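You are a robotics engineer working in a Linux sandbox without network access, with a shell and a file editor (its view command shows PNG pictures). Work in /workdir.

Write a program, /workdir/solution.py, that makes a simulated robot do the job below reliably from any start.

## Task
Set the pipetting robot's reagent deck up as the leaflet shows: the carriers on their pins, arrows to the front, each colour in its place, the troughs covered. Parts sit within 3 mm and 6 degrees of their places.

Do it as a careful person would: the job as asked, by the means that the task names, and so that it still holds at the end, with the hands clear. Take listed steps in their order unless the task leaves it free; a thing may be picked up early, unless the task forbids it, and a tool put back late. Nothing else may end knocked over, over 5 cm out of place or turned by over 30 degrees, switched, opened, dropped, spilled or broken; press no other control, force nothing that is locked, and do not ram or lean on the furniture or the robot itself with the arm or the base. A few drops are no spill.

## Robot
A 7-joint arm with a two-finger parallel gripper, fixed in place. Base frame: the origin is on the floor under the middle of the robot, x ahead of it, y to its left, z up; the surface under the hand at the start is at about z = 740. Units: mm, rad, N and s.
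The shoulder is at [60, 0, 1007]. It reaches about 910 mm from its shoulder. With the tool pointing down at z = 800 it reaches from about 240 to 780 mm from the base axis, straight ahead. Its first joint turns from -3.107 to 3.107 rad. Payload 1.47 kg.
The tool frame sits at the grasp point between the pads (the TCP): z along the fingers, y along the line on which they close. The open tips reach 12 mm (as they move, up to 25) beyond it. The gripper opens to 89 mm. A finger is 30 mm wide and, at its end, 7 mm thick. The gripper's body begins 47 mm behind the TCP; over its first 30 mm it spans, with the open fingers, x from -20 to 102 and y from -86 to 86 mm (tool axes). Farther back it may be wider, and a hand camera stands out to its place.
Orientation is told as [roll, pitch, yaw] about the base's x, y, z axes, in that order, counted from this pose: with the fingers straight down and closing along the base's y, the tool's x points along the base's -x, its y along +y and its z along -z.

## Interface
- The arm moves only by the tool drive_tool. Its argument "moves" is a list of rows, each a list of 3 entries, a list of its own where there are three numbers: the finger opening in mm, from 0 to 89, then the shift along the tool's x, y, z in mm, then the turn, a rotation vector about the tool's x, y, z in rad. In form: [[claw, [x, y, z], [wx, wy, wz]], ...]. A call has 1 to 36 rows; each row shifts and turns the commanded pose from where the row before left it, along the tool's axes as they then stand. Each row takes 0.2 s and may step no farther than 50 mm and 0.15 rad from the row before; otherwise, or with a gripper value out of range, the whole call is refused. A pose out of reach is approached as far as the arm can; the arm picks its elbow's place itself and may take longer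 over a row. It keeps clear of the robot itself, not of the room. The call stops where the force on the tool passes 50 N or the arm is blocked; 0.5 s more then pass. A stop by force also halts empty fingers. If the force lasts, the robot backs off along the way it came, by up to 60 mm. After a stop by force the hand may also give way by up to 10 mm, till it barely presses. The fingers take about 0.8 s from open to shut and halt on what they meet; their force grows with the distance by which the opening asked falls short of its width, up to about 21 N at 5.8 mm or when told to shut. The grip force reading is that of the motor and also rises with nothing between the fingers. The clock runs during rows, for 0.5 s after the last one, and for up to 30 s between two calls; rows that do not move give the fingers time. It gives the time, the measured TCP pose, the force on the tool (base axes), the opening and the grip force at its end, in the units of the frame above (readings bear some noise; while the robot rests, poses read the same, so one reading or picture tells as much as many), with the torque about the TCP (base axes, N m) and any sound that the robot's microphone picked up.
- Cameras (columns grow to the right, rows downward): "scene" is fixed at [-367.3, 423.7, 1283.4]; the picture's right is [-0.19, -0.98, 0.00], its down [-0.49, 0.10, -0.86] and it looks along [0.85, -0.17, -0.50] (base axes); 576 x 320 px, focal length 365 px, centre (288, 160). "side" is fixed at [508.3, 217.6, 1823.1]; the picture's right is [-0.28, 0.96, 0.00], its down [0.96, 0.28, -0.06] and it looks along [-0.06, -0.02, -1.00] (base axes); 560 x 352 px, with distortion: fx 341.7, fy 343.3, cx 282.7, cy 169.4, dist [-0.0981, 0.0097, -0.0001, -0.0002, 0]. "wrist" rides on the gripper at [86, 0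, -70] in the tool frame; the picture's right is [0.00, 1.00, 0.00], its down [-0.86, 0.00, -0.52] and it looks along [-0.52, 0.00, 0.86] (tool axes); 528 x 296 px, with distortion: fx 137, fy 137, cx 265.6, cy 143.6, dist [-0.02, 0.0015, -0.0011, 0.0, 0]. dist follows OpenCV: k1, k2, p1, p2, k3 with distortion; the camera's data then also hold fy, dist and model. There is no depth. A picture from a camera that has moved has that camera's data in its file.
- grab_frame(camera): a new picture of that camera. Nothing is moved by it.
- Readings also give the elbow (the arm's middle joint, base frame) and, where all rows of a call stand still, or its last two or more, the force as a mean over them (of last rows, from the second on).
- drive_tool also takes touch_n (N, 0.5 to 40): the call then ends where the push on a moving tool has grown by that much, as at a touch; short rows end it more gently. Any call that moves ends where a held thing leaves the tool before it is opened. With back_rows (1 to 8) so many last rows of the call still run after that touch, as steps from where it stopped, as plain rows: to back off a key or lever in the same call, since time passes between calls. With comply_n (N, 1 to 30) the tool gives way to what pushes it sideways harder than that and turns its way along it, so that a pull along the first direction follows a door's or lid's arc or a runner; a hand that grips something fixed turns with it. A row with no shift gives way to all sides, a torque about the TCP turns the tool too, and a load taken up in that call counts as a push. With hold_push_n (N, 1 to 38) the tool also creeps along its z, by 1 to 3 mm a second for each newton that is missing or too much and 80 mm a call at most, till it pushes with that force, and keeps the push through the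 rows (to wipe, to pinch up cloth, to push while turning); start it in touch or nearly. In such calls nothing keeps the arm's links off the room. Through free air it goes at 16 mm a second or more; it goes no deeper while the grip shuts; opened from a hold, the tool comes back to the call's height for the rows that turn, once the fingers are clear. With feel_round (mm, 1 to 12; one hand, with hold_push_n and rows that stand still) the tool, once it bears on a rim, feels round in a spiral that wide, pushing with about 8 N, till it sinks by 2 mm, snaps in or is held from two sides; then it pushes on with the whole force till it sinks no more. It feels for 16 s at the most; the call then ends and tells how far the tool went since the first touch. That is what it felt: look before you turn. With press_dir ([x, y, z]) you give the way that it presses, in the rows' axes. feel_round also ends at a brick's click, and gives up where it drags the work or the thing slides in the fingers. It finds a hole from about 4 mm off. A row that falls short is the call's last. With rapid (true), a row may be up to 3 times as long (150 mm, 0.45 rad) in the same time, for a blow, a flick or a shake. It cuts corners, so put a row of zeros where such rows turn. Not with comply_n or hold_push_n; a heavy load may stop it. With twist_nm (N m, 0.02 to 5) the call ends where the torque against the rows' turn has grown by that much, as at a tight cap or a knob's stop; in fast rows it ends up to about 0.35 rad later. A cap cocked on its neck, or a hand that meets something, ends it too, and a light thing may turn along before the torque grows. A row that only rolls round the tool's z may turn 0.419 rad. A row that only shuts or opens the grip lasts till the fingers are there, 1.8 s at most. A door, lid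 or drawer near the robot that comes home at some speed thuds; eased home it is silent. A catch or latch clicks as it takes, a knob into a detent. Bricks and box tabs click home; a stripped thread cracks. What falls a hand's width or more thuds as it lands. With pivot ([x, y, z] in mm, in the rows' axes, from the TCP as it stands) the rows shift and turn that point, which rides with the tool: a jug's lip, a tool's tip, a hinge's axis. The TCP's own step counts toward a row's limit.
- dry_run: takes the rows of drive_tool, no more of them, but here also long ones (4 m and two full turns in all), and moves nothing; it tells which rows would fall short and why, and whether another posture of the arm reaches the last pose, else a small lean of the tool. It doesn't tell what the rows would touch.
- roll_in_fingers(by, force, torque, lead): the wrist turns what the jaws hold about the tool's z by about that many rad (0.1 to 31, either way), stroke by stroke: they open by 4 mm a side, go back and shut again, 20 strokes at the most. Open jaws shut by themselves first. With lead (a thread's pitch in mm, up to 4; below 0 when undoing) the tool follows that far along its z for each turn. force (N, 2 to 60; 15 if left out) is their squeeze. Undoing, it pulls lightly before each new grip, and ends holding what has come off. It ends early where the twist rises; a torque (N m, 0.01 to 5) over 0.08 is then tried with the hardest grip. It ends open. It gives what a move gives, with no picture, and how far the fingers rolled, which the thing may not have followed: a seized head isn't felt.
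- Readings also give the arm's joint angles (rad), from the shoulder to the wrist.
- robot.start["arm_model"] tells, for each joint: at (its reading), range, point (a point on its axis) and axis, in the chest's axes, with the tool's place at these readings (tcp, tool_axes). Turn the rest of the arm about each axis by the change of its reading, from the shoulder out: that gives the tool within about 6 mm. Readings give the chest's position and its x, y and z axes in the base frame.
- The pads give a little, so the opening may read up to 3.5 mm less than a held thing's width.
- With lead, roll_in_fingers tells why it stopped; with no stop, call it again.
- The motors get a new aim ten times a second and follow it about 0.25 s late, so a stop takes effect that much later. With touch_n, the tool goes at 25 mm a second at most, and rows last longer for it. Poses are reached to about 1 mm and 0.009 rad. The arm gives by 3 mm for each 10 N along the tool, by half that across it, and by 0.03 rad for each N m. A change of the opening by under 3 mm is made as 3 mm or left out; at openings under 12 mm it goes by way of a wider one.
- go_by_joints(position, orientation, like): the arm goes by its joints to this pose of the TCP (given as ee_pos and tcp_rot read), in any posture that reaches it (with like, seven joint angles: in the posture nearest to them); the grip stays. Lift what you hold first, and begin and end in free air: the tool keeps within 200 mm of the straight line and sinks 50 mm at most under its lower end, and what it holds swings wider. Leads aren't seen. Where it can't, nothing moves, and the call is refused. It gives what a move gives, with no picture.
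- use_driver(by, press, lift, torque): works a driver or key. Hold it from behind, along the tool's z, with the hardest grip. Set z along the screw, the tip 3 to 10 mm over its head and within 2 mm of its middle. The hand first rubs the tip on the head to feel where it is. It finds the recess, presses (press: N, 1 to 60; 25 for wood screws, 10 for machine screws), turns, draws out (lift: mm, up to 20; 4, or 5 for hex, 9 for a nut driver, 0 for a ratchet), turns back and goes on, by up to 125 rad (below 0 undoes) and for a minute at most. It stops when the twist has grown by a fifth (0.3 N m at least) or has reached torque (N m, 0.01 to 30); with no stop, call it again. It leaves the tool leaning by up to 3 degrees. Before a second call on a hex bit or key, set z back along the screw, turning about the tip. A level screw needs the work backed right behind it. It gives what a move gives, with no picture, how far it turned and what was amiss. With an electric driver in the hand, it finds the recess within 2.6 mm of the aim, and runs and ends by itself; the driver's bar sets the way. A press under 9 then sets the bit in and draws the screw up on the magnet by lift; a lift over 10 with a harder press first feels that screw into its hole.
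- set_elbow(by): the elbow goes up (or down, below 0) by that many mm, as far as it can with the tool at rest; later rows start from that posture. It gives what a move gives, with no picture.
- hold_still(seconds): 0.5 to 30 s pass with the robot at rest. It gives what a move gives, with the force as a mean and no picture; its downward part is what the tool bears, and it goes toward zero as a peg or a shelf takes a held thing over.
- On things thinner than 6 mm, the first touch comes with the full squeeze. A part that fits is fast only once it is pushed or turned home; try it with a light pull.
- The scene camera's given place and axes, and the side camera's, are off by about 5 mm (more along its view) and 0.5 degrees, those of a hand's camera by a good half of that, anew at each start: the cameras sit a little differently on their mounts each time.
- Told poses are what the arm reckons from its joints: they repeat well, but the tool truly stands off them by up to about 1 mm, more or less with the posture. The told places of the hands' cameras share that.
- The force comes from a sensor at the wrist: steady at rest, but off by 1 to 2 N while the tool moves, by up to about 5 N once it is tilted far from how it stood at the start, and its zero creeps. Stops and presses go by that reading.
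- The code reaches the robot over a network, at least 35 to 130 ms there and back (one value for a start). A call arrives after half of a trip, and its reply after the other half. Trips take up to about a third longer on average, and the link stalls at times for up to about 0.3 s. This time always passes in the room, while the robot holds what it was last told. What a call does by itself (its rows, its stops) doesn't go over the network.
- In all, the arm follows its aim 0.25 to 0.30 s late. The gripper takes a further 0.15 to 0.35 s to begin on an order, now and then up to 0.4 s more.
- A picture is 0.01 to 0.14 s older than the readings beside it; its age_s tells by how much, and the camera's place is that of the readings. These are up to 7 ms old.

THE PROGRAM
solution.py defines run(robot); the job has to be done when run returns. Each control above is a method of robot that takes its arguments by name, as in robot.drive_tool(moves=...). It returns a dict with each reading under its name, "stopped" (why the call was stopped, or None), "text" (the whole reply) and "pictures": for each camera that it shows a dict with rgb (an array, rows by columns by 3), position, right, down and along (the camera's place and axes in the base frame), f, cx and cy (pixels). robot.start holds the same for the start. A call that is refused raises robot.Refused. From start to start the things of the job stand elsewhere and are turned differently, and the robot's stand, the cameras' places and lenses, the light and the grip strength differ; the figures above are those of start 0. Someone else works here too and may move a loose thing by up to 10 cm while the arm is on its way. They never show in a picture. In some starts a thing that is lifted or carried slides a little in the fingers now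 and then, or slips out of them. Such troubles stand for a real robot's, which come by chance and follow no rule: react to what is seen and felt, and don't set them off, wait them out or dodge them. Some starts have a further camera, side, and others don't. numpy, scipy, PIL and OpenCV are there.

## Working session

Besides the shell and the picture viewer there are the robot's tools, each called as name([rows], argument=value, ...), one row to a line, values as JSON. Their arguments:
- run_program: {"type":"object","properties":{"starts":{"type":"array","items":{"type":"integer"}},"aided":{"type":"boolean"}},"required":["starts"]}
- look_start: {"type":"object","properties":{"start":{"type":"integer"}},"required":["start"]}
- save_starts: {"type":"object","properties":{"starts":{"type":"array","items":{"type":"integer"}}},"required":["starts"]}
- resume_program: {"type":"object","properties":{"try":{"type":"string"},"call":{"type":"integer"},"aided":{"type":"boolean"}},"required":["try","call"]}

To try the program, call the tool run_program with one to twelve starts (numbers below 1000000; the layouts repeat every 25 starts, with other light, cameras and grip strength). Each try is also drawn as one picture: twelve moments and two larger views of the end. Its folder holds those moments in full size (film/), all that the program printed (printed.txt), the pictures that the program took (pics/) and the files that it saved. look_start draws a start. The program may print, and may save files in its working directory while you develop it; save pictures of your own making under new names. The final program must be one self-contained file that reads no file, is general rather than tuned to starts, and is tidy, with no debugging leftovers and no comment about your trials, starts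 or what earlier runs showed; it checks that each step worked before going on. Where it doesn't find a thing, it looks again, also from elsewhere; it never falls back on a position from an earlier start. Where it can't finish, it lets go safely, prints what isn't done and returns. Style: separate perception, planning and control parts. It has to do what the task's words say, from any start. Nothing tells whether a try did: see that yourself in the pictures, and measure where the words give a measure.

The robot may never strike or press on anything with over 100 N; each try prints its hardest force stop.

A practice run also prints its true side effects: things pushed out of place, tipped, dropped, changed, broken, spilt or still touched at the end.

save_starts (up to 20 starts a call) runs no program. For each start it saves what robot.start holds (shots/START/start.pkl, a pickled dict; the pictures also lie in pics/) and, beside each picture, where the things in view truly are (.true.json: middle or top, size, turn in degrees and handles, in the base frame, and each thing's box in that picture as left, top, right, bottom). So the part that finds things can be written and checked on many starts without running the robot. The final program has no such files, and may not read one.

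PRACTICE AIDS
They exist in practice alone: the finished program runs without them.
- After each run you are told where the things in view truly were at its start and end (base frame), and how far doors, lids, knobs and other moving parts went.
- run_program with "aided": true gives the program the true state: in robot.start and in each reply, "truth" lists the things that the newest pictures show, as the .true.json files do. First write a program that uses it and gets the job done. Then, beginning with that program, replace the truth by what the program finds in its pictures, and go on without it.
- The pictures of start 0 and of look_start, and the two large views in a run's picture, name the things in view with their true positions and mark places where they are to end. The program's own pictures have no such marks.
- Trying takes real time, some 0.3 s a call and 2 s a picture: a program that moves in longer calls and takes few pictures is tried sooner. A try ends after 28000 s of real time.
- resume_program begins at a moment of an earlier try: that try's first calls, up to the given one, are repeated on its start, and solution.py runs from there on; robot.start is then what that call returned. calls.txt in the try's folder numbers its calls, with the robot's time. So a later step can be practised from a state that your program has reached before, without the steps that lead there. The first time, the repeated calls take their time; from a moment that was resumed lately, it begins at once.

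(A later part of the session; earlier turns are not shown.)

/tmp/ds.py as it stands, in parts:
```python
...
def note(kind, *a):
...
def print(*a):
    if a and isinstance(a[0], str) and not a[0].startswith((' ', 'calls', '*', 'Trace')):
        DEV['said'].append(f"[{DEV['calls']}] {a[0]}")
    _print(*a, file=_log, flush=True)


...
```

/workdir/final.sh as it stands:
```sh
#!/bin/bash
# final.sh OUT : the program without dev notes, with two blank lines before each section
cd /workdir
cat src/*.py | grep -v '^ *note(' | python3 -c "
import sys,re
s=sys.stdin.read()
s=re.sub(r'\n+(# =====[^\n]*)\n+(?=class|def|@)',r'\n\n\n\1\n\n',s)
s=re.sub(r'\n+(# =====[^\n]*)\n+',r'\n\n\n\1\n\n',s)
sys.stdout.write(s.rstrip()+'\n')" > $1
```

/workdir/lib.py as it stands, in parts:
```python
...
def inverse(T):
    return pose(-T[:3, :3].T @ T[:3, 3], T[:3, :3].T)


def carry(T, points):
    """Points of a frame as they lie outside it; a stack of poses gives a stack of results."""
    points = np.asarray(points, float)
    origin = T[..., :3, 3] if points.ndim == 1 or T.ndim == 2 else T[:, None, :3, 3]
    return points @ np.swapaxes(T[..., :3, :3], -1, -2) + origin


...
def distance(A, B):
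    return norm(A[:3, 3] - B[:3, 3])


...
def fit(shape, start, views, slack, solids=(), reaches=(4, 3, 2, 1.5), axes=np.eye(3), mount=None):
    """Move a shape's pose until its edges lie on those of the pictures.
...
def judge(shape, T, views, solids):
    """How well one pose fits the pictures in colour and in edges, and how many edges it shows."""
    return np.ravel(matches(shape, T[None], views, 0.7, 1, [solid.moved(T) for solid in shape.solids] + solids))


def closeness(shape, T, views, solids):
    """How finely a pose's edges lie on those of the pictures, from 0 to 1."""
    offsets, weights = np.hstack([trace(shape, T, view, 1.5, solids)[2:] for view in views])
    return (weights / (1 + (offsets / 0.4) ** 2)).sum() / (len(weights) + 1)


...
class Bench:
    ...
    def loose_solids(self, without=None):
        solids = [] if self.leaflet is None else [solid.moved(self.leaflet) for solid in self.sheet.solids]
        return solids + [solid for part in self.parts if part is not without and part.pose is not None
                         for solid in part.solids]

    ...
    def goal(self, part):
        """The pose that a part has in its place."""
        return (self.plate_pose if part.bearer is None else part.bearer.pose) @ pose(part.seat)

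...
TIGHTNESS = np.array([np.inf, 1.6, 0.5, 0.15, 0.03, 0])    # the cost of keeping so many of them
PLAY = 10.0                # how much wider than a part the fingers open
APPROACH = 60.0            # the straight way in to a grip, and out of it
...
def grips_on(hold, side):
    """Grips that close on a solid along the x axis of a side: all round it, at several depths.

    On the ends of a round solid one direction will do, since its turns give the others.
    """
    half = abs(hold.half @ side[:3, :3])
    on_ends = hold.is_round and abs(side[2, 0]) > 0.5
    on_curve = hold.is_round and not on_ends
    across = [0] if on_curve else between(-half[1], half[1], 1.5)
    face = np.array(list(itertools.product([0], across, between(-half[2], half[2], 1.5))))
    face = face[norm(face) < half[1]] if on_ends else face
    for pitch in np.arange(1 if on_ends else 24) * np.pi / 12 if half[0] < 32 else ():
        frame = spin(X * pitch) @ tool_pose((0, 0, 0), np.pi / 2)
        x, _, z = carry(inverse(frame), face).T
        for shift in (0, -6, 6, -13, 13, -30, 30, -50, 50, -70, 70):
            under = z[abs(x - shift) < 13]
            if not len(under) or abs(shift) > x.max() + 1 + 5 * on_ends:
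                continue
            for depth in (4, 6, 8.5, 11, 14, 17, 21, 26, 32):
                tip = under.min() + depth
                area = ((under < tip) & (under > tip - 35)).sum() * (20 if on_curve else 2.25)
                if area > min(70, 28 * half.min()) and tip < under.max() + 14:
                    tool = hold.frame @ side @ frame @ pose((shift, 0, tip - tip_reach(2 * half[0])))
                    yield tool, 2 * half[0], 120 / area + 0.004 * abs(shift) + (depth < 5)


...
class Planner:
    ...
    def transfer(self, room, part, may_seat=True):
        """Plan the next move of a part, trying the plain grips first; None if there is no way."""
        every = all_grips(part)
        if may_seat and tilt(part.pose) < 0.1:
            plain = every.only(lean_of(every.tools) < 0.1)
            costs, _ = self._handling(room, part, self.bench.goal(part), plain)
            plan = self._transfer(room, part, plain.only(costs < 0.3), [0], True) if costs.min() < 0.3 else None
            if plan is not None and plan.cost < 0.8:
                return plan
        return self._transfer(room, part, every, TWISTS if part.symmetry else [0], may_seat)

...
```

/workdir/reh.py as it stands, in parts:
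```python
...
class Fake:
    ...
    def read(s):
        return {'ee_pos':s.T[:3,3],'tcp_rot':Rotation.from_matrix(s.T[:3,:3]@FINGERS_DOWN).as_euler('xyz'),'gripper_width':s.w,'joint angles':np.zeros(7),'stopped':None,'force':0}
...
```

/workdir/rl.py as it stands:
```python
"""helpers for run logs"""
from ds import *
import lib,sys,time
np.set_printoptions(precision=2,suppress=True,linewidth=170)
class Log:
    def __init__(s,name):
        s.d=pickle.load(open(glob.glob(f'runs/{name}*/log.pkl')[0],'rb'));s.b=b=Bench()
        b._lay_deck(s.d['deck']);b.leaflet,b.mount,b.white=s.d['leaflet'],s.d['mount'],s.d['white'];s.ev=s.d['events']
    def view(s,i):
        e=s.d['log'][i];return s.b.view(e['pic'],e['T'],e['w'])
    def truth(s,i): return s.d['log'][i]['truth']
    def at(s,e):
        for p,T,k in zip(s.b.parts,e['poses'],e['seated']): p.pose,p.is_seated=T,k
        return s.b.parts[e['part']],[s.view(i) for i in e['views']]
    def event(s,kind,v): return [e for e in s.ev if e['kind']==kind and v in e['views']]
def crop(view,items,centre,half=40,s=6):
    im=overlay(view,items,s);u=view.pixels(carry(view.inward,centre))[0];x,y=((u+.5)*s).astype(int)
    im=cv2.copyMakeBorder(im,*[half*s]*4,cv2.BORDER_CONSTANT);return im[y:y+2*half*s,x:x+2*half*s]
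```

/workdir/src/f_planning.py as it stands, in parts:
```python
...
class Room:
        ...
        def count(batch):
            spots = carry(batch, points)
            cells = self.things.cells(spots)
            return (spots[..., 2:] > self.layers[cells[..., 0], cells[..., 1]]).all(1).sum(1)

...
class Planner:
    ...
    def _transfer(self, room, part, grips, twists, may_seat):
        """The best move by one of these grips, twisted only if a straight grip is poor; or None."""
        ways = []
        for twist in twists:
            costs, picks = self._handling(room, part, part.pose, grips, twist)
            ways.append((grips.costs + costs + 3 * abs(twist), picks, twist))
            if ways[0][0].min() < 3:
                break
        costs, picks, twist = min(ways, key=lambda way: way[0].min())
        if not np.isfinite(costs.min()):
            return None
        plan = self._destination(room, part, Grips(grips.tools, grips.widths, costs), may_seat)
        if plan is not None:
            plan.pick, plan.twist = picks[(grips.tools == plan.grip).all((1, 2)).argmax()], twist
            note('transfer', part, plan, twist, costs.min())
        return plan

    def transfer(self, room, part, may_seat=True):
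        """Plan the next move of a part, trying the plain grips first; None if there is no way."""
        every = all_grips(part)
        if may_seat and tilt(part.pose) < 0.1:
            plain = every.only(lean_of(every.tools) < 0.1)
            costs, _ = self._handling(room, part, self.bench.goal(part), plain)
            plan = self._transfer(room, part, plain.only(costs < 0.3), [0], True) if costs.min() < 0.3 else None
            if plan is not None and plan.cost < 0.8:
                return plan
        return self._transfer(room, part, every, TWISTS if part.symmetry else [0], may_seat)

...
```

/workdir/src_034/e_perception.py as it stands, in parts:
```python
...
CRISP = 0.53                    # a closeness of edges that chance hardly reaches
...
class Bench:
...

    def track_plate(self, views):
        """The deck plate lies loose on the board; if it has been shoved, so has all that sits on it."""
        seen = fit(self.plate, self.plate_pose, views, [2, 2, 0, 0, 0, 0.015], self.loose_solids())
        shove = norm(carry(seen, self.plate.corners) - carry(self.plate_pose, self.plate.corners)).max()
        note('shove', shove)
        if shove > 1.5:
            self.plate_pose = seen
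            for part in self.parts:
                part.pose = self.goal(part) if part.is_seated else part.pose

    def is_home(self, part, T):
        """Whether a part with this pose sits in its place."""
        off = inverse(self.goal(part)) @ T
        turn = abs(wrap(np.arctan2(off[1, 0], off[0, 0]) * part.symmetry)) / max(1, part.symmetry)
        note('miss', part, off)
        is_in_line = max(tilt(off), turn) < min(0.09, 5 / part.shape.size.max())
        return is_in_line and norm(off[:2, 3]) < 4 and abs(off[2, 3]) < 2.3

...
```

```bash
cd /workdir; for r in runs/036*; do echo == $r; grep -E "TUMBLE|plan .*(vial |cup )|STOPPED|SHORT|SHOVE" $r/dev.txt | grep -v carrier | awk '/TUMBLED/{p=1} {print}' | cut -c1-150 | grep -v "None True"; done | head -230
```

```text
== runs/036_start700
  [68] STOPPED drive_tool: stopped in row 12: the force on the tool changed by as much as was ask | f [0.2, -0.5, 1.3] w 44.5 j [1.185, 0.293, 0.002, 
  [125] plan red vial PARK w18 lean 1.05->0.52 tw 0 grip [  0. -22.  57.] cost 2.00
  [150] plan red vial PARK w59 lean 0.00->0.00 tw 0 grip [23.  6. 30.] cost 2.30
  TUMBLE red vial back True
  TUMBLED red vial back
  [176] plan red vial PARK w59 lean 0.26->0.00 tw 0 grip [ 15. -13.  30.] cost 5.74
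  [202] plan red vial seat w18 lean 0.79->0.79 tw 0 grip [-0. 22. 60.] cost 2.71
  [222] SHOVE 2.9
  [226] plan yellow vial PARK w18 lean 0.52->1.05 tw 0 grip [ 0. 19. 36.] cost 2.58
  [252] plan yellow vial PARK w59 lean 0.21->0.00 tw 0 grip [ 15. -13.  30.] cost 1.94
  TUMBLE yellow vial lane True
  TUMBLED yellow vial lane
  [275] plan yellow vial PARK w59 lean 0.16->0.00 tw 0 grip [-18.   6.  30.] cost 5.58
  [301] plan yellow vial seat w18 lean 0.52->1.05 tw 0 grip [  0. -24.  50.] cost 4.37
  [322] SHOVE 1.6
  [326] plan green vial PARK w18 lean 0.52->1.05 tw 0 grip [ 0. 19. 36.] cost 2.19
  [353] plan green vial PARK w59 lean 0.00->0.26 tw 0 grip [ 15. -13.  30.] cost 1.96
  TUMBLE green vial rack True
  TUMBLED green vial rack
  [378] plan green vial PARK w59 lean 0.62->0.00 tw 0 grip [-15.  13.  30.] cost 6.11
  [404] plan green vial seat w18 lean 0.79->0.79 tw 0 grip [ 0. 23. 52.] cost 2.89
  [423] SHOVE 1.9
  [429] plan blue vial PARK w18 lean 1.05->0.52 tw 0 grip [  0. -22.  57.] cost 2.14
  [455] plan blue vial PARK w59 lean 0.00->0.00 tw 0 grip [23.  6. 30.] cost 2.08
  TUMBLE blue vial front True
  TUMBLED blue vial front
  [479] plan blue vial PARK w59 lean 0.26->0.00 tw 0 grip [ 18. -13.  30.] cost 6.10
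  [503] plan blue vial seat w18 lean 0.79->0.79 tw 0 grip [ 0. 24. 53.] cost 4.91
  [527] plan used tip cup PARK w38 lean 0.52->1.05 tw 0 grip [ 0. 12. 36.] cost 2.20
  TUMBLE spot taken cupplate
  TUMBLED used tip cup cupplate
  [562] plan used tip cup seat w38 lean 0.79->0.79 tw 0 grip [-0. 16. 52.] cost 2.03
== runs/036_start702
  [110] plan red vial PARK w18 lean 0.79->0.79 tw 0 grip [ 0. 23. 52.] cost 2.04
  [134] plan red vial PARK w59 lean 0.00->0.00 tw 0 grip [15. 13. 30.] cost 1.36
  TUMBLE red vial left True
  TUMBLED red vial left
  [158] plan red vial PARK w59 lean 0.00->0.00 tw 0 grip [15. 13. 30.] cost 5.48
  [184] plan red vial seat w18 lean 0.79->0.79 tw 0 grip [-0. 22. 60.] cost 2.62
  [203] SHOVE 3.4
  [203] plan red vial seat w18 lean 0.00->0.00 tw 0 grip [ 0.  0. 57.] cost 0.33
  [217] STOPPED drive_tool: stopped in row 4: it sank and bears again, or is held from two sides;  | f [0.6, -0.4, 1.2] w 17.6 j [0.829, 0.094, -0.108
  [229] plan yellow vial PARK w18 lean 0.79->0.79 tw 0 grip [-0. 22. 60.] cost 2.12
  [254] plan yellow vial PARK w59 lean 0.01->0.52 tw 0 grip [15. 13. 30.] cost 1.91
  TUMBLE yellow vial plate True
  TUMBLED yellow vial plate
  [277] plan yellow vial PARK w59 lean 0.26->0.00 tw 0 grip [18. 13. 30.] cost 6.31
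  [301] plan yellow vial seat w18 lean 0.79->0.79 tw 0 grip [ 0. 23. 52.] cost 2.79
  [320] SHOVE 3.1
  [325] plan green vial PARK w18 lean 0.52->1.05 tw 0 grip [ 0. 19. 36.] cost 2.00
  TUMBLE spot taken back
  TUMBLED green vial back
  [360] plan green vial seat w18 lean 0.79->0.79 tw 0 grip [ 0. 23. 52.] cost 3.24
  [383] plan blue vial PARK w18 lean 1.05->0.52 tw 0 grip [  0. -23.  49.] cost 1.87
  TUMBLE spot taken back2
  TUMBLED blue vial back2
  [415] plan blue vial PARK w18 lean 0.52->1.05 tw 0 grip [ -0. -23.  36.] cost 3.67
  [434] plan blue vial seat w18 lean 0.00->0.00 tw 0 grip [ 0.  0. 51.] cost 0.33
  [457] plan used tip cup PARK w38 lean 1.05->0.52 tw 0 grip [  0. -12.  34.] cost 1.35
  TUMBLE spot taken cupback
  TUMBLED used tip cup cupback
  [490] plan used tip cup seat w38 lean 0.54->1.05 tw 0 grip [  0. -16.  51.] cost 2.45
== runs/036_start705
  [113] plan red vial PARK w18 lean 0.79->0.79 tw 0 grip [ 0. 23. 52.] cost 2.65
  TUMBLE spot taken back
  TUMBLED red vial back
  [147] plan red vial seat w18 lean 0.79->0.79 tw 0 grip [-0. 22. 60.] cost 3.11
  [171] plan yellow vial PARK w18 lean 0.79->0.79 tw 0 grip [-0. 22. 60.] cost 2.60
  [195] plan yellow vial PARK w59 lean 0.00->0.00 tw 0 grip [-15.  13.  30.] cost 1.70
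  TUMBLE yellow vial lane True
  TUMBLED yellow vial lane
  [218] plan yellow vial PARK w59 lean 0.08->0.00 tw 0 grip [-18.  13.  30.] cost 6.23
  [242] plan yellow vial seat w18 lean 0.79->0.79 tw 0 grip [ 0. 23. 52.] cost 3.98
  [266] plan green vial PARK w18 lean 0.79->0.79 tw 0 grip [-0. 22. 60.] cost 2.61
  [291] plan green vial PARK w59 lean 0.03->0.00 tw 0 grip [-15.   6.  30.] cost 3.11
  TUMBLE green vial rack True
  TUMBLED green vial rack
  [315] plan green vial PARK w59 lean 0.01->0.00 tw 0 grip [-15.   6.  30.] cost 7.84
  [339] plan green vial seat w18 lean 0.53->1.05 tw 0 grip [  0. -24.  50.] cost 4.47
  [365] plan blue vial PARK w18 lean 0.79->0.79 tw 0 grip [-0. 22. 60.] cost 2.57
  [390] plan blue vial PARK w59 lean 0.08->0.00 tw 0 grip [-23.   6.  30.] cost 1.32
  TUMBLE blue vial front True
  TUMBLED blue vial front
  [415] plan blue vial PARK w59 lean 0.10->0.00 tw 0 grip [-23.   0.  30.] cost 6.18
  [439] plan blue vial seat w18 lean 0.79->0.79 tw 0 grip [ 0. 23. 52.] cost 3.28
  [463] plan used tip cup PARK w38 lean 0.79->0.79 tw 0 grip [-0. 18. 54.] cost 1.62
  TUMBLE spot taken cupplate
  TUMBLED used tip cup cupplate
  [496] plan used tip cup seat w38 lean 0.79->0.79 tw 0 grip [-0. 16. 52.] cost 2.31
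  [511] STOPPED drive_tool: stopped in row 4: it sank and bears again, or is held from two sides;  | f [0.6, -1.3, 1.4] w 37.2 j [0.553, 0.105, -0.035
== runs/036_start707
  [112] plan red vial PARK w18 lean 1.05->0.52 tw 0 grip [  0. -23.  49.] cost 1.88
  [137] plan red vial PARK w59 lean 0.06->0.00 tw 0 grip [-23.   6.  30.] cost 2.35
  TUMBLE red vial back True
  TUMBLED red vial back
  [163] plan red vial PARK w59 lean 0.26->0.00 tw 0 grip [-23.  -6.  30.] cost 6.01
  [187] plan red vial seat w18 lean 0.79->0.79 tw 0 grip [-0. 22. 60.] cost 2.62
  [207] SHOVE 2.8
  [211] plan yellow vial PARK w18 lean 1.05->0.52 tw 0 grip [  0. -22.  57.] cost 2.12
  [237] plan yellow vial PARK w59 lean 0.08->0.00 tw 0 grip [15. 13. 30.] cost 1.85
  TUMBLE yellow vial lane True
  TUMBLED yellow vial lane
  [261] plan yellow vial PARK w59 lean 0.15->0.00 tw 0 grip [18.  6. 30.] cost 5.66
  [285] plan yellow vial PARK w59 lean 0.12->0.00 tw 0 grip [18.  0. 30.] cost 4.96
  [309] plan yellow vial seat w18 lean 0.79->0.79 tw 0 grip [ 0. 23. 52.] cost 2.78
  [323] STOPPED drive_tool: stopped in row 4: it sank and bears again, or is held from two sides;  | f [0.2, -0.2, 1.0] w 17.6 j [0.286, 0.295, -0.089
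  [331] SHOVE 1.8
  [336] plan green vial PARK w18 lean 0.79->0.79 tw 0 grip [-0. 22. 60.] cost 2.09
  [361] plan green vial PARK w59 lean 0.00->0.00 tw 0 grip [15. 13. 30.] cost 1.35
  TUMBLE green vial rack True
  TUMBLED green vial rack
  [386] plan green vial PARK w59 lean 0.00->0.00 tw 0 grip [15.  6. 30.] cost 5.38
  [411] plan green vial seat w18 lean 0.79->0.79 tw 0 grip [ 0. 24. 53.] cost 4.30
  [434] plan blue vial PARK w18 lean 1.05->0.52 tw 0 grip [  0. -22.  57.] cost 2.11
  TUMBLE spot taken front
  TUMBLED blue vial front
  [468] plan blue vial seat w18 lean 0.79->0.79 tw 0 grip [ 0. 23. 52.] cost 2.78
  [487] SHOVE 1.4
  [492] plan used tip cup PARK w38 lean 1.05->0.52 tw 0 grip [  0. -15.  36.] cost 1.38
  [501] SHORT by [ 4.43 -0.34 -0.46] [-0.  0. -0.] j [0.04 0.28 0.31 2.19 0.58 0.88 0.97]
  TUMBLE spot taken cupplate
  TUMBLED used tip cup cupplate
  [528] plan used tip cup seat w38 lean 0.79->0.79 tw 0 grip [-0. 16. 52.] cost 1.96
  [548] SHOVE 1.5
== runs/036_start711
  [109] plan red vial PARK w18 lean 0.79->0.79 tw 0 grip [ 0. 23. 52.] cost 2.04
  [134] plan red vial PARK w59 lean 0.08->0.00 tw 0 grip [-15. -13.  30.] cost 1.37
  TUMBLE red vial left True
  TUMBLED red vial left
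  [158] plan red vial PARK w59 lean 0.05->0.00 tw 0 grip [15. 13. 30.] cost 5.49
  [183] plan red vial seat w18 lean 0.79->0.79 tw 0 grip [ 0. 23. 52.] cost 2.79
  [202] SHOVE 2.5
  [206] plan yellow vial PARK w18 lean 1.05->0.52 tw 0 grip [  0. -22.  57.] cost 1.97
  [229] plan yellow vial PARK w59 lean 0.00->0.00 tw 0 grip [15.  6. 30.] cost 2.23
  TUMBLE yellow vial plate True
  TUMBLED yellow vial plate
  [252] plan yellow vial PARK w59 lean 0.51->0.00 tw 0 grip [18. 13. 30.] cost 7.54
  [275] plan yellow vial PARK w59 lean 0.11->0.00 tw 0 grip [18.  0. 30.] cost 4.96
  [300] plan yellow vial seat w18 lean 0.79->0.79 tw 0 grip [ 0. 23. 52.] cost 2.79
  [320] SHOVE 2.0
  [326] plan green vial PARK w18 lean 0.79->0.79 tw 0 grip [-0. 22. 60.] cost 2.33
  [353] plan green vial PARK w59 lean 0.01->0.00 tw 0 grip [-23.   6.  30.] cost 2.01
  TUMBLE green vial back True
  TUMBLED green vial back
  [381] plan green vial PARK w59 lean 0.04->0.00 tw 0 grip [-23.   0.  30.] cost 6.09
  [406] plan green vial seat w18 lean 0.79->0.79 tw 0 grip [ 0. 23. 52.] cost 2.79
  [429] plan blue vial PARK w18 lean 1.05->0.52 tw 0 grip [  0. -22.  42.] cost 1.83
  [452] plan blue vial PARK w59 lean 0.00->0.00 tw 0 grip [23.  6. 30.] cost 1.82
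  TUMBLE blue vial back2 True
  TUMBLED blue vial back2
  [476] plan blue vial PARK w59 lean 0.19->0.00 tw 0 grip [ 15. -13.  30.] cost 5.71
  [501] plan blue vial seat w18 lean 0.79->0.79 tw 0 grip [ 0. 23. 52.] cost 2.79
  [524] plan used tip cup PARK w38 lean 0.55->0.79 tw 0 grip [-0. 11. 47.] cost 1.09
  [550] plan used tip cup PARK w54 lean 0.00->0.26 tw 0 grip [-19.  -0.  27.] cost 0.33
  TUMBLE used tip cup cupback True
  TUMBLED used tip cup cupback
  [575] plan used tip cup PARK w54 lean 0.26->0.00 tw 0 grip [-8.  6. 27.] cost 3.75
  [600] plan used tip cup seat w38 lean 0.79->0.79 tw 0 grip [-0. 16. 52.] cost 1.96
== runs/036_start713
  [109] plan red vial PARK w18 lean 0.79->0.79 tw 0 grip [ 0. 23. 52.] cost 2.42
  [134] plan red vial PARK w59 lean 0.14->0.00 tw 0 grip [-15. -13.  30.] cost 1.36
  TUMBLE red vial lane True
  TUMBLED red vial lane
  [158] plan red vial PARK w59 lean 0.00->0.00 tw 0 grip [-15. -13.  30.] cost 5.83
  [183] plan red vial seat w18 lean 0.79->0.79 tw 0 grip [-0. 22. 60.] cost 2.62
  [206] plan yellow vial PARK w18 lean 0.52->1.05 tw 0 grip [ 0. 19. 51.] cost 2.48
  [231] plan yellow vial PARK w59 lean 0.00->0.00 tw 0 grip [-23.   6.  30.] cost 1.50
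  TUMBLE yellow vial back True
  TUMBLED yellow vial back
  [257] plan yellow vial PARK w59 lean 0.07->0.00 tw 0 grip [-23.   0.  30.] cost 5.43
  [282] plan yellow vial PARK w59 lean 0.13->0.00 tw 0 grip [-18.   0.  30.] cost 4.80
  [306] plan yellow vial seat w18 lean 0.79->0.79 tw 0 grip [ 0. 23. 52.] cost 2.79
  [330] plan green vial PARK w18 lean 0.79->0.79 tw 0 grip [-0. 22. 60.] cost 2.60
  [355] plan green vial PARK w59 lean 0.00->0.00 tw 0 grip [-15.   6.  30.] cost 2.20
  TUMBLE green vial plate True
  TUMBLED green vial plate
  [379] plan green vial PARK w59 lean 0.10->0.00 tw 0 grip [-21.   6.  30.] cost 6.92
  [404] plan green vial seat w18 lean 0.79->0.79 tw 0 grip [ 0. 23. 52.] cost 2.78
  [429] plan blue vial PARK w18 lean 1.05->0.52 tw 0 grip [  0. -23.  49.] cost 1.91
  [454] plan blue vial PARK w59 lean 0.00->0.00 tw 0 grip [-15.  13.  30.] cost 1.35
  TUMBLE blue vial rack True
  TUMBLED blue vial rack
  [479] plan blue vial PARK w59 lean 0.07->0.00 tw 0 grip [-15.  13.  30.] cost 5.64
  [504] plan blue vial seat w18 lean 0.79->0.79 tw 0 grip [ 0. 24. 53.] cost 4.32
  [528] plan used tip cup PARK w38 lean 1.05->0.52 tw 0 grip [  0. -16.  51.] cost 1.59
  TUMBLE spot taken cupplate
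  TUMBLED used tip cup cupplate
  [563] plan used tip cup seat w38 lean 0.79->0.79 tw 0 grip [-0. 16. 52.] cost 1.96
```

```bash
cd /workdir && grep -n -B8 -A8 "SHOVE 3.4" runs/036_start702/dev.txt | cut -c1-190; cat > q34.py <<'E'
from rl import *
lib.note=lambda *a:None
for name in sys.argv[1:]:
    L=Log(name);b=L.b;out=[]
    for e in L.ev:
        if e['kind']!='find' or len(e['views'])!=2 or e['T'] is None: continue
        p,vs=L.at(e);p.pose=e['T']
        if not p.can_be_seated or distance(p.pose,b.goal(p))>15: continue
        seen=fit(b.plate,b.deck,vs,[2,2,0,0,0,.015],b.loose_solids());off=inverse(b.deck)@seen
        t=[t for t in L.truth(e['views'][-1]) if t['name']=='deck plate']
        print(name,e['views'],p.name,off[:2,3],round(off[1,0]*160,1),'true',t and (carry(inverse(b.deck),t[0]['centre'])[:2]),judge(b.plate,seen,vs,b.loose_solids()),judge(b.plate,b.deck,vs,b.loose_solids()),round(closeness(b.plate,seen,vs,b.loose_solids()),2),round(closeness(b.plate,b.deck,vs,b.loose_solids()),2))
E
export OMP_NUM_THREADS=1 OPENBLAS_NUM_THREADS=1; python3 q34.py 036_start702 036_start700 036_start707 033_start524
```

```text
51-  [169] lowered short -1.2 f [0.7, -0.4, -0.1] None
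52-  [170] landed short -1.2 f [0.9, -0.6, 0.2] stopped in row 2: the force on the tool changed by as much a
53-  [178] find red vial v[56, 57] @[-240.  -59.   16.] ERR [-0.1 -0.6 -0.9] yaw -0 tilt 90/89 z[-1.   0.3  0. ] c0.90 e0.50 n59
54-  [184] find red vial v[56, 57, 58, 59] @[-240.  -59.   16.] ERR [-0.  -0.6 -0.8] yaw -0 tilt 90/89 z[-1.   0.3 -0. ] c0.88 e0.56 n62
55-  [184] plan red vial seat w18 lean 0.79->0.79 tw 0 grip [-0. 22. 60.] cost 2.62
56-  [194] in hand red vial v[62] @[  0. -53. 102.] ERR [-0.9  0.6 -0.9] yaw -0 tilt 0/1 slid [-0.   0.   0.1] -0.000 [2.9 2.9 2.9 2.9 2.6 2.6 2.9] c0.62 e0.63 n16
57-  [195] lowered short -0.0 f [0.4, -1.3, 6.1] None
58-  [203] find red vial v[63, 64] @[ -1. -54.  57.] ERR [-0.2 -0.1 -0.1] yaw -0 tilt 0/0 home 2.81 free 3.03 c0.62 e0.49 n46
59:  [203] SHOVE 3.4
60-  [203] miss red vial [-4.1 -0.1 -0. ] tilt 0.000 yaw -0.002
61-  [203] plan red vial seat w18 lean 0.00->0.00 tw 0 grip [ 0.  0. 57.] cost 0.33
62-  [207] confirm yellow vial v[65] @[  88. -161.   29.] ERR [-0.7 -0.5  0.3] yaw 0 tilt 0/0 c0.61 e0.29 n38
63-  [213] in hand red vial v[67] @[  3. -54. 102.] ERR [-1.  -0.9 -1.1] yaw 0 tilt 0/1 slid [-0.3 -0.  -0.2] 0.000 [2.7 2.7 2.6 2.4 2.3 2.  2.7] c0.65 e0.49 n20
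64-  [214] lowered short 14.3 f [0.7, -0.5, 0.5] stopped in row 13: the force on the tool changed by as much 
65-  [215] pushed short 14.3 f [0.7, -0.8, 0.9] stopped in row 3: the force on the tool changed by as much a
66-  [216] pushed short 14.2 f [0.7, -0.5, 0.6] stopped in row 4: the force on the tool changed by as much a
67-  [217] STOPPED drive_tool: stopped in row 4: it sank and bears again, or is held from two sides;  | f [0.6, -0.4, 1.2] w 17.6 j [0.829, 0.094, -0.108, 2.393, 0.023, 0.639, -0.084]
036_start702 [21, 22] tip carrier [-0.06 -0.03] 0.3 true [-0.    0.68] [0.92 0.69 5.54] [0.92 0.69 5.59] 0.89 0.86
036_start702 [28, 29] vial carrier [-0.   -0.04] 0.2 true [-0.    0.68] [0.94 0.68 4.83] [0.94 0.68 4.85] 0.86 0.85
036_start702 [35, 36] trough carrier [0.22 0.09] 0.2 true [-0.    0.68] [0.81 0.64 3.91] [0.81 0.64 3.91] 0.9 0.84
036_start702 [63, 64] red vial [3.19 0.2 ] 0.3 true [-0.    0.68] [0.69 0.49 2.49] [0.79 0.44 2.58] 0.71 0.61
036_start702 [68, 69] red vial [ 0.66 -0.09] 0.2 true [-0.    0.68] [0.65 0.1  0.5 ] [0.71 0.52 2.31] 0.72 0.63
036_start702 [96, 97] yellow vial [ 0.08 -0.09] 0.2 true [-0.    0.68] [0.7  0.54 2.6 ] [0.7  0.55 2.62] 0.72 0.7
036_start702 [114, 115] green vial [ 0.14 -0.09] 0.4 true [-0.    0.68] [0.75 0.56 2.78] [0.75 0.55 2.77] 0.68 0.65
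036_start702 [137, 138] blue vial [0.1  0.16] 0.2 true [-0.    0.68] [0.77 0.58 3.4 ] [0.77 0.58 3.38] 0.75 0.68
036_start702 [155, 156] used tip cup [-0.17 -0.13] 0.4 true [-0.    0.68] [0.72 0.62 3.38] [0.73 0.61 3.36] 0.78 0.73
036_start700 [21, 22] tip carrier [-0.06  0.27] 0.3 true [0.05 0.12] [0.94 0.66 5.4 ] [0.95 0.64 5.56] 0.8 0.72
036_start700 [33, 34] vial carrier [0.12 0.2 ] 0.2 true [0.05 0.12] [0.91 0.67 4.48] [0.91 0.67 4.47] 0.9 0.8
036_start700 [40, 41] trough carrier [0.17 0.02] 0.4 true [0.05 0.12] [0.84 0.61 3.85] [0.83 0.61 3.76] 0.8 0.76
036_start700 [68, 69] red vial [2.35 0.46] 0.6 true [0.05 0.12] [0.76 0.4  2.04] [0.85 0.41 2.52] 0.56 0.47
036_start700 [96, 97] yellow vial [0.73 0.36] -0.2 true [0.05 0.12] [0.84 0.51 3.11] [0.85 0.46 2.96] 0.61 0.42
036_start700 [124, 125] green vial [0.05 0.  ] 0.5 true [0.05 0.12] [0.71 0.57 2.37] [0.72 0.57 2.42] 0.84 0.68
036_start700 [152, 153] blue vial [0.1  0.18] 0.3 true [0.05 0.12] [0.65 0.57 2.67] [0.65 0.54 2.62] 0.65 0.61
036_start700 [170, 171] used tip cup [-0.02  0.13] 0.3 true [0.05 0.12] [0.75 0.62 3.4 ] [0.76 0.6  3.38] 0.84 0.77
036_start707 [21, 22] tip carrier [0.03 0.19] 0.2 true [ 0.1  -0.06] [0.96 0.68 5.91] [0.95 0.67 5.85] 0.83 0.79
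036_start707 [28, 29] vial carrier [-0.08  0.18] 0.1 true [ 0.1  -0.06] [0.9  0.69 4.49] [0.89 0.69 4.45] 0.9 0.84
036_start707 [35, 36] trough carrier [0.15 0.32] 0.3 true [ 0.1  -0.06] [0.74 0.65 3.5 ] [0.73 0.64 3.42] 0.85 0.75
036_start707 [63, 64] red vial [2.5  0.43] 0.4 true [ 0.1  -0.06] [0.73 0.45 2.15] [0.8  0.41 2.35] 0.72 0.45
036_start707 [98, 99] yellow vial [0.46 0.25] -0.2 true [ 0.1  -0.06] [0.75 0.48 2.77] [0.77 0.48 2.82] 0.58 0.53
036_start707 [126, 127] green vial [0.16 0.15] -0.0 true [ 0.1  -0.06] [0.84 0.52 3.06] [0.86 0.51 3.02] 0.68 0.65
036_start707 [144, 145] blue vial [0.07 0.09] 0.1 true [ 0.1  -0.06] [0.78 0.57 3.31] [0.78 0.57 3.26] 0.71 0.68
036_start707 [162, 163] used tip cup [-0.05  0.04] 0.0 true [ 0.1  -0.06] [0.5  0.6  2.24] [0.51 0.6  2.26] 0.8 0.79
033_start524 [21, 22] tip carrier [-0.4   0.48] 0.1 true [0.34 1.28] [0.95 0.66 5.79] [0.96 0.62 5.53] 0.72 0.59
033_start524 [29, 30] vial carrier [-0.8  -0.83] 0.8 true [ 0.35 -0.13] [0.94 0.69 4.8 ] [0.94 0.6  4.18] 0.88 0.37
033_start524 [36, 37] trough carrier [-0.99 -2.19] 2.0 true [-0.36 -0.84] [0.91 0.64 4.22] [0.91 0.3  2.14] 0.86 0.25
033_start524 [43, 44] white trough [-0.59 -1.92] 2.0 true [-0.36 -0.84] [0.86 0.61 4.1 ] [0.84 0.4  2.7 ] 0.64 0.23
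033_start524 [50, 51] brown trough [-1.2  -1.97] 2.2 true [-0.36 -0.84] [0.86 0.64 4.09] [0.88 0.3  2.1 ] 0.83 0.21
033_start524 [58, 59] lid of the white trough [-0.79 -1.79] 1.8 true [-0.36 -0.84] [0.76 0.63 3.66] [0.73 0.45 2.58] 0.72 0.38
033_start524 [64, 65] lid of the white trough [-0.73 -1.89] 1.9 true [-0.36 -0.84] [0.86 0.64 4.26] [0.86 0.45 3.1 ] 0.75 0.34
033_start524 [69, 70] lid of the white trough [-0.81 -1.93] 1.9 true [-0.36 -0.84] [0.83 0.62 3.97] [0.81 0.45 2.96] 0.71 0.37
033_start524 [76, 77] lid of the brown trough [-1.04 -1.42] 2.0 true [-0.36 -0.84] [0.81 0.65 3.79] [0.83 0.39 2.48] 0.87 0.36
033_start524 [83, 84] red vial [ 0.28 -1.33] 1.6 true [-0.36 -0.84] [0.77 0.11 0.62] [0.73 0.22 1.04] 0.61 0.26
033_start524 [90, 91] yellow vial [-1.11 -1.61] 1.8 true [-0.36 -0.84] [0.74 0.46 2.28] [0.73 0.4  2.03] 0.64 0.25
033_start524 [97, 98] green vial [-1.17 -1.44] 1.9 true [-0.36 -0.84] [0.77 0.62 2.93] [0.78 0.36 1.76] 0.83 0.26
033_start524 [104, 105] blue vial [-1.22 -1.37] 1.9 true [-0.36 -0.84] [0.75 0.65 3.14] [0.72 0.43 2.06] 0.8 0.27
033_start524 [111, 112] used tip cup [-1.01 -0.97] 1.9 true [-0.36 -0.84] [0.64 0.62 2.81] [0.66 0.45 2.18] 0.74 0.39
033_start524 [118, 119] tip rack [-0.97 -0.89] 1.9 true [-0.36 -0.84] [0.59 0.56 2.4 ] [0.58 0.38 1.69] 0.71 0.4
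```

```bash
cd /workdir && export OMP_NUM_THREADS=1 OPENBLAS_NUM_THREADS=1 && python3 - <<'E'
p='src/e_perception.py';s=open(p).read()
old=s[s.index('    def track_plate'):s.index('    def is_home')]
new='''    def track_plate(self, views):
        """The deck plate lies loose on the board; if it has plainly been shoved, so has all that sits on it."""
        solids = self.loose_solids()
        seen = fit(self.plate, self.plate_pose, views, [2, 2, 0, 0, 0, 0.015], solids)
        as_seen, as_known = (closeness(self.plate, T, views, solids) for T in (seen, self.plate_pose))
        if as_seen > max(CRISP, 2 * as_known):
            note('shove', distance(seen, self.plate_pose) + 10)
            self.plate_pose = seen
            for part in self.parts:
                part.pose = self.goal(part) if part.is_seated else part.pose

'''
open(p,'w').write(s.replace(old,new))
E
./build.sh lib; cat > q35.py <<'E'
from rl import *
lib.note=lambda *a:None
k=int(sys.argv[1])
for d in sorted(sum((glob.glob(f'runs/{p}*/log.pkl') for p in sys.argv[2:]),[]))[k::2]:
    name=d.split('/')[1];L=Log(name);b=L.b;r=[]
    for e in L.ev:
        if e['kind']!='find' or len(e['views'])!=2 or e['T'] is None: continue
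        p,vs=L.at(e);p.pose=e['T']
        if not p.can_be_seated or distance(p.pose,b.goal(p))>15: continue
        so=b.loose_solids();seen=fit(b.plate,b.plate_pose,vs,[2,2,0,0,0,.015],so);a,c=(closeness(b.plate,T,vs,so) for T in (seen,b.plate_pose));r.append(a/c)
        old=b.plate_pose;b.track_plate(vs)
        if b.plate_pose is not old: off=inverse(old)@b.plate_pose;print('  FIRED',name,e['views'],p.name,off[:2,3],round(off[1,0]*160,1),round(a,2),round(c,2))
    print(name,len(r),np.sort(r)[-3:],flush=True)
E
(python3 q35.py 0 032 033 036 > /tmp/l0.txt 2>&1 &); python3 q35.py 1 032 033 036 > /tmp/l1.txt 2>&1; sleep 8; cat /tmp/l0.txt /tmp/l1.txt
```

```text
032_start501 13 [1.18 1.19 1.4 ]
032_start505 13 [1.14 1.14 1.39]
032_start510 13 [1.21 1.22 1.3 ]
032_start516 13 [1.31 1.33 1.56]
032_start521 13 [1.16 1.19 1.3 ]
033_start517 13 [1.12 1.13 1.31]
033_start600 13 [1.32 1.35 1.38]
033_start604 13 [1.1  1.1  1.15]
033_start608 13 [1.07 1.1  1.11]
033_start612 13 [1.15 1.17 1.25]
033_start623 13 [1.16 1.23 1.24]
036_start702 9 [1.1  1.15 1.17]
036_start707 8 [1.09 1.14 1.59]
036_start713 8 [1.23 1.26 1.36]
032_start502 13 [1.12 1.15 1.34]
032_start507 13 [1.17 1.21 1.25]
032_start515 13 [1.06 1.06 1.06]
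032_start519 13 [1.14 1.15 1.25]
032_start522 13 [1.29 1.32 1.48]
  FIRED 033_start524 [29, 30] vial carrier [-0.8  -0.83] 0.8 0.88 0.37
  FIRED 033_start524 [36, 37] trough carrier [-0.2  -1.37] 1.2 0.86 0.42
  FIRED 033_start524 [83, 84] red vial [0.56 0.83] -0.2 0.62 0.3
033_start524 15 [2.03 2.05 2.41]
033_start603 13 [1.14 1.2  1.26]
033_start606 13 [1.12 1.15 1.16]
033_start611 13 [1.06 1.08 1.11]
033_start613 13 [1.11 1.13 1.17]
036_start700 8 [1.18 1.23 1.44]
036_start705 8 [1.11 1.13 1.48]
036_start711 8 [1.09 1.17 1.22]
```

```bash
cd /workdir && export OMP_NUM_THREADS=1 OPENBLAS_NUM_THREADS=1 && cp lib.py /tmp/lib_keep.py && sed -i 's/TWISTS if part.symmetry else \[0\]/TWISTS/' lib.py && python3 mc.py vial 0 0 0 36 48 9 19 25 73 83; cp /tmp/lib_keep.py lib.py; sed -i 's/^PLAY = 10.0/PLAY = 5.0/' lib.py;  python3 mc.py vial 0 0 0 36 48 9 19 25 73 83; cp /tmp/lib_keep.py lib.py; sed -i 's/for shift in (0, -6, 6, -13, 13, -30, 30,/for shift in (0, -6, 6, -13, 13, -21, 21, -30, 30,/' lib.py;  python3 mc.py vial 0 0 0 36 48 9 19 25 73 83; cp /tmp/lib_keep.py lib.py
```

```text
36 yellow vial 1 [202. -76.  17.] 160 reach 493 cost 6.7 w59 lean 0.00 seat False  10.1s
48 red vial 1 [ 220. -135.   17.] 179 reach 230 NONE ['used tip cup'] 1.1s
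9 yellow vial 1 [216. 227.   9.] 94 reach 788 NONE [] 0.9s
19 green vial 1 [36. -4. 42.] 63 reach 483 cost 7.1 w59 lean 0.52 seat False  18.4s
25 green vial 1 [   7. -159.    9.] 178 reach 287 NONE [] 1.3s
73 blue vial 1 [ 55. -95.  31.] 163 reach 322 cost 9.4 w59 lean 0.26 seat False  10.6s
83 green vial 1 [193. 207.   9.] 86 reach 710 NONE [] 0.9s
vial bad 4 48 9 25 83
36 yellow vial 1 [202. -76.  17.] 160 reach 493 cost 6.0 w18 lean 0.79 seat True  0.9s
48 red vial 1 [ 220. -135.   17.] 179 reach 230 NONE ['used tip cup'] 0.6s
9 yellow vial 1 [216. 227.   9.] 94 reach 788 NONE [] 0.6s
19 green vial 1 [36. -4. 42.] 63 reach 483 NONE [] 1.9s
25 green vial 1 [   7. -159.    9.] 178 reach 287 NONE [] 0.7s
73 blue vial 1 [ 55. -95.  31.] 163 reach 322 NONE [] 0.9s
83 green vial 1 [193. 207.   9.] 86 reach 710 NONE [] 0.6s
vial bad 6 48 9 19 25 73 83
36 yellow vial 1 [202. -76.  17.] 160 reach 493 NONE [] 1.0s
48 red vial 1 [ 220. -135.   17.] 179 reach 230 NONE ['used tip cup'] 0.7s
9 yellow vial 1 [216. 227.   9.] 94 reach 788 NONE [] 0.7s
19 green vial 1 [36. -4. 42.] 63 reach 483 NONE [] 2.2s
25 green vial 1 [   7. -159.    9.] 178 reach 287 NONE [] 0.7s
73 blue vial 1 [ 55. -95.  31.] 163 reach 322 NONE [] 1.0s
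83 green vial 1 [193. 207.   9.] 86 reach 710 NONE [] 0.6s
vial bad 7 36 48 9 19 25 73 83
```

```bash
cd /workdir && export OMP_NUM_THREADS=1 OPENBLAS_NUM_THREADS=1 && python3 - <<'E'
p='src/f_planning.py';s=open(p).read()
def sub(a,b):
    global s
    assert s.count(a)==1,a
    s=s.replace(a,b)
sub('''        """The best move by one of these grips, twisted only if a straight grip is poor; or None."""
        ways = []
''','''        """The best move by one of these grips, or None.

        It is twisted only if a straight grip is poor or, on a round part, impossible.
        """
        ways, poor = [], 3 if part.symmetry else np.inf
''')
sub('if ways[0][0].min() < 3:','if ways[0][0].min() < poor:')
sub('TWISTS if part.symmetry else [0], may_seat','TWISTS, may_seat')
open(p,'w').write(s)
E
./build.sh lib; (python3 mc.py vial 0 0 0 36 19 73 14 30 > /tmp/m0.txt 2>&1 &) ; timeout 400 python3 p1.py 0 1 4 8 9 11 12 14 2>&1 | cut -c1-170; cat /tmp/m0.txt
```

```text
== 0
  vial carrier             seat w34 lean 0.00->0.00 tw 0 grip [ 0.    0.   26.65] take 1.85 g 1.85 [1.85] route 10 view True t 0.5 2.8 0.0 0.1
  lid of the white trough  seat w12 lean 0.00->0.00 tw 0 grip [ 0.   0.  41.2] take 0.53 g 0.69 [0.69] route 15 view True t 0.4 0.5 0.0 0.1
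  lid of the brown trough  seat w12 lean 0.00->0.00 tw 0 grip [ 0.   0.  41.2] take 0.53 g 0.70 [0.7] route 12 view True t 0.4 0.6 0.0 0.1
  yellow vial              seat w18 lean 0.26->0.26 tw 0 grip [ 0.   13.26 55.81] take 0.97 g 1.24 [1.24] route 21 view True t 0.3 6.5 0.1 0.1
  green vial               seat w18 lean 0.00->0.00 tw 0 grip [ 0.    0.   51.24] take 0.62 g 0.68 [0.68] route 7 view True t 0.3 0.3 0.0 0.1
  blue vial                seat w18 lean 0.26->0.26 tw 0 grip [ 0.   -1.13 56.9 ] take 0.37 g 0.60 [0.6] route 14 view True t 0.4 9.0 0.0 0.1
  used tip cup             seat w38 lean 0.26->0.26 tw 0 grip [ 0.   -0.28 51.21] take 0.31 g 0.57 [0.57] route 12 view True t 0.5 9.2 0.0 0.1
== 1
  trough carrier           PARK w40 lean 0.79->0.79 tw 0.65 grip [ 0.   41.55 33.17] take 3.81 g 6.86 [inf, 14.29, 13.33, 6.86] route 38 view True t 0.6 19.8 0.2 0.1
  trough carrier           seat w40 lean 0.00->0.00 tw 0 grip [ 0.    0.   32.12] take 0.51 g 0.59 [0.59] route 15 view True t 0.7 0.5 0.0 0.1
  vial carrier             seat w34 lean 0.52->0.52 tw 0 grip [ -0.   -29.27  34.71] take 1.20 g 2.02 [2.02] route 15 view True t 0.4 2.3 0.1 0.1
  tip carrier              seat w56 lean 0.00->0.00 tw 0 grip [ -0.   -13.    23.85] take 0.66 g 0.80 [0.8] route 13 view True t 0.5 0.7 0.1 0.1
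  lid of the white trough  seat w12 lean 0.00->0.00 tw 0 grip [ 0.   0.  41.2] take 0.55 g 0.73 [0.73] route 24 view True t 0.4 0.6 0.0 0.1
  lid of the brown trough  seat w12 lean 0.00->0.00 tw 0 grip [ 0.   0.  41.2] take 0.56 g 0.87 [0.87] route 13 view True t 0.4 1.4 0.0 0.1
  red vial                 seat w18 lean 0.00->0.00 tw 0 grip [ 0.    0.   57.24] take 0.41 g 0.46 [0.46] route 8 view True t 0.3 0.3 0.0 0.1
  green vial               PARK w18 lean 0.00->0.00 tw 0 grip [ 0.  19.  29.5] take 0.50 g 4.70 [inf, 5.31, 7.46, 4.81] route 18 view True t 0.4 9.5 0.0 0.1
  green vial               seat w18 lean 1.05->0.52 tw 0 grip [ 0.   19.34 51.  ] take 0.37 g 2.67 [2.67] route 16 view True t 0.4 0.9 0.0 0.1
  blue vial                seat w18 lean 0.26->0.26 tw 0 grip [ 0.    8.22 60.18] take 0.46 g 0.90 [0.9] route 14 view True t 0.4 9.4 0.0 0.1
  used tip cup             seat w38 lean 0.26->0.26 tw 0 grip [ 0.    7.36 54.49] take 0.43 g 0.79 [0.79] route 12 view True t 0.4 9.7 0.0 0.1
  tip rack                 seat w44 lean 0.00->0.00 tw 0 grip [ 0.   0.  52.2] take 0.67 g 0.74 [0.74] route 14 view True t 0.4 0.5 0.0 0.1
== 4
  lid of the white trough  seat w12 lean 0.00->0.00 tw 0 grip [-0.  -6.  41.2] take 0.66 g 1.02 [1.02] route 13 view True t 0.4 1.2 0.0 0.1
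  lid of the brown trough  seat w12 lean 0.23->0.00 tw 0 grip [ 0.   6.  41.2] take 0.59 g 0.95 [0.95] route 14 view True t 0.4 1.2 0.0 0.1
  red vial                 seat w18 lean 0.79->0.79 tw 0 grip [  0.   -16.39  54.38] take 1.40 g 2.49 [2.49] route 43 view True t 0.4 6.4 0.1 0.1
  blue vial                seat w18 lean 0.26->0.26 tw 0 grip [ 0.   -1.13 56.9 ] take 0.35 g 0.59 [0.59] route 10 view True t 0.4 8.3 0.0 0.1
== 8
  lid of the white trough  seat w28 lean 0.26->0.26 tw 0 grip [ 0.21  0.   40.47] take 1.27 g 1.75 [1.75] route 16 view True t 0.4 1.2 0.0 0.1
  lid of the brown trough  seat w12 lean 0.00->0.00 tw 0 grip [ 0.   0.  41.2] take 0.54 g 0.71 [0.71] route 15 view True t 0.4 0.5 0.0 0.1
  red vial                 seat w18 lean 0.00->0.00 tw 0 grip [ 0.    0.   57.24] take 0.56 g 0.61 [0.61] route 7 view True t 0.3 0.3 0.0 0.1
  green vial               seat w18 lean 0.00->0.00 tw 0 grip [ 0.    0.   51.24] take 0.41 g 0.47 [0.47] route 19 view True t 0.4 0.3 0.1 0.1
  used tip cup             seat w38 lean 0.26->0.26 tw 0 grip [ 0.   -7.36 54.49] take 0.39 g 0.70 [0.7] route 21 view True t 0.3 9.3 0.1 0.1
== 9
  vial carrier             seat w34 lean 0.00->0.00 tw 0 grip [ 0.   13.   26.65] take 0.50 g 0.57 [0.57] route 11 view True t 0.3 0.6 0.0 0.1
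  brown trough             seat w28 lean 0.26->0.26 tw 0 grip [ -0.   -14.99  52.77] take 0.18 g 1.21 [1.21] route 11 view True t 0.4 2.3 0.0 0.1
  lid of the white trough  seat w28 lean 0.26->0.52 tw 0 grip [-6.75 -0.   40.2 ] take 2.64 g 6.67 [6.67, 7.65, 7.65, 7.65] route 20 view True t 0.4 7.5 0.0 0.1
  lid of the brown trough  seat w12 lean 0.00->0.00 tw 0 grip [ 0.   0.  41.2] take 0.56 g 0.72 [0.72] route 13 view True t 0.4 0.5 0.0 0.1
  yellow vial              seat w18 lean 0.26->0.26 tw 0 grip [ 0.   -1.13 56.9 ] take 0.46 g 0.67 [0.67] route 16 view True t 0.4 9.5 0.1 0.1
  used tip cup             seat w38 lean 0.26->0.26 tw 0 grip [ 0.   -0.28 51.21] take 0.32 g 0.57 [0.57] route 11 view True t 0.4 10.0 0.0 0.1
  tip rack                 seat w44 lean 0.26->0.26 tw 0 grip [ 0.   -8.67 50.1 ] take 0.21 g 0.78 [0.78] route 13 view True t 0.4 3.1 0.0 0.1
== 11
  tip carrier              seat w56 lean 0.00->0.00 tw 0 grip [ 0.    0.   29.85] take 0.87 g 0.93 [0.93] route 10 view True t 0.4 2.4 0.0 0.1
  lid of the white trough  seat w12 lean 0.00->0.00 tw 0 grip [ 0.   0.  41.2] take 0.56 g 0.72 [0.72] route 10 view True t 0.4 0.4 0.0 0.1
  lid of the brown trough  seat w12 lean 0.00->0.00 tw 0 grip [ 0.   0.  41.2] take 0.53 g 0.69 [0.69] route 12 view True t 0.4 0.5 0.0 0.1
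  green vial               seat w18 lean 0.52->0.52 tw 0 grip [  0.   -15.14  55.72] take 0.67 g 1.64 [1.64] route 39 view True t 0.3 9.1 0.1 0.1
  blue vial                seat w18 lean 0.26->0.26 tw 0 grip [ 0.   -1.13 56.9 ] take 0.32 g 0.56 [0.56] route 12 view True t 0.4 10.2 0.0 0.1
  used tip cup             seat w38 lean 0.26->0.00 tw 0 grip [ 0.   -0.   51.35] take 0.27 g 0.44 [0.44] route 11 view True t 0.3 8.3 0.0 0.1
== 12
  lid of the white trough  seat w12 lean 0.03->0.26 tw 0 grip [ 0.    6.58 41.07] take 0.61 g 1.12 [1.12] route 9 view True t 0.4 1.3 0.0 0.1
  lid of the brown trough  seat w12 lean 0.00->0.00 tw 0 grip [ 0.   0.  41.2] take 0.54 g 0.71 [0.71] route 15 view True t 0.4 0.4 0.0 0.1
  red vial                 seat w18 lean 0.26->0.26 tw 0 grip [ -0.   -13.26  55.81] take 0.49 g 1.02 [1.02] route 18 view True t 0.4 9.3 0.1 0.1
  green vial               seat w18 lean 0.26->0.26 tw 0 grip [ 0.   -1.13 56.9 ] take 0.32 g 0.56 [0.56] route 14 view True t 0.3 7.9 0.0 0.1
  used tip cup             seat w38 lean 0.16->0.26 tw 0 grip [ 0.   -0.28 51.21] take 0.30 g 0.57 [0.57] route 13 view True t 0.3 6.6 0.0 0.1
  tip rack                 seat w58 lean 0.45->0.52 tw 0 grip [-16.29   0.    45.97] take 0.40 g 1.52 [1.52] route 31 view True t 0.3 1.6 0.0 0.1
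== 14
  lid of the white trough  seat w12 lean 0.00->0.00 tw 0 grip [ 0.   0.  41.2] take 0.54 g 0.71 [0.71] route 13 view True t 0.3 0.4 0.0 0.1
  lid of the brown trough  seat w12 lean 0.00->0.00 tw 0 grip [ 0.   0.  41.2] take 0.57 g 0.71 [0.71] route 15 view True t 0.3 0.4 0.0 0.1
  yellow vial              seat w18 lean 0.26->0.26 tw 0 grip [ 0.   -1.13 56.9 ] take 0.32 g 0.57 [0.57] route 14 view True t 0.3 6.7 0.0 0.1
  tip rack                 seat w58 lean 0.26->0.26 tw 0 grip [13.34 -0.   44.37] take 0.49 g 1.06 [1.06] route 19 view True t 0.3 1.9 0.0 0.1
36 yellow vial 1 [202. -76.  17.] 160 reach 493 cost 6.7 w59 lean 0.00 seat False  10.0s
19 green vial 1 [36. -4. 42.] 63 reach 483 cost 7.1 w59 lean 0.52 seat False  17.9s
73 blue vial 1 [ 55. -95.  31.] 163 reach 322 cost 9.4 w59 lean 0.26 seat False  11.1s
14 red vial 1 [  62. -159.    9.] 2 reach 364 cost 5.4 w59 lean 0.00 seat False  10.2s
30 red vial 1 [139. -28.  17.] 100 reach 375 cost 6.2 w59 lean 0.52 seat False  9.4s
vial bad 0
```

```bash
cd /workdir && cp -r src src_037 && ./final.sh solution.py && cp solution.py solution_final_c.py && python3 -c "
import ast;s=open('solution.py').read();ast.parse(s);print(len(s.splitlines()),max(map(len,s.splitlines())),'note(' in s)"
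```

```text
1912 120 False
```

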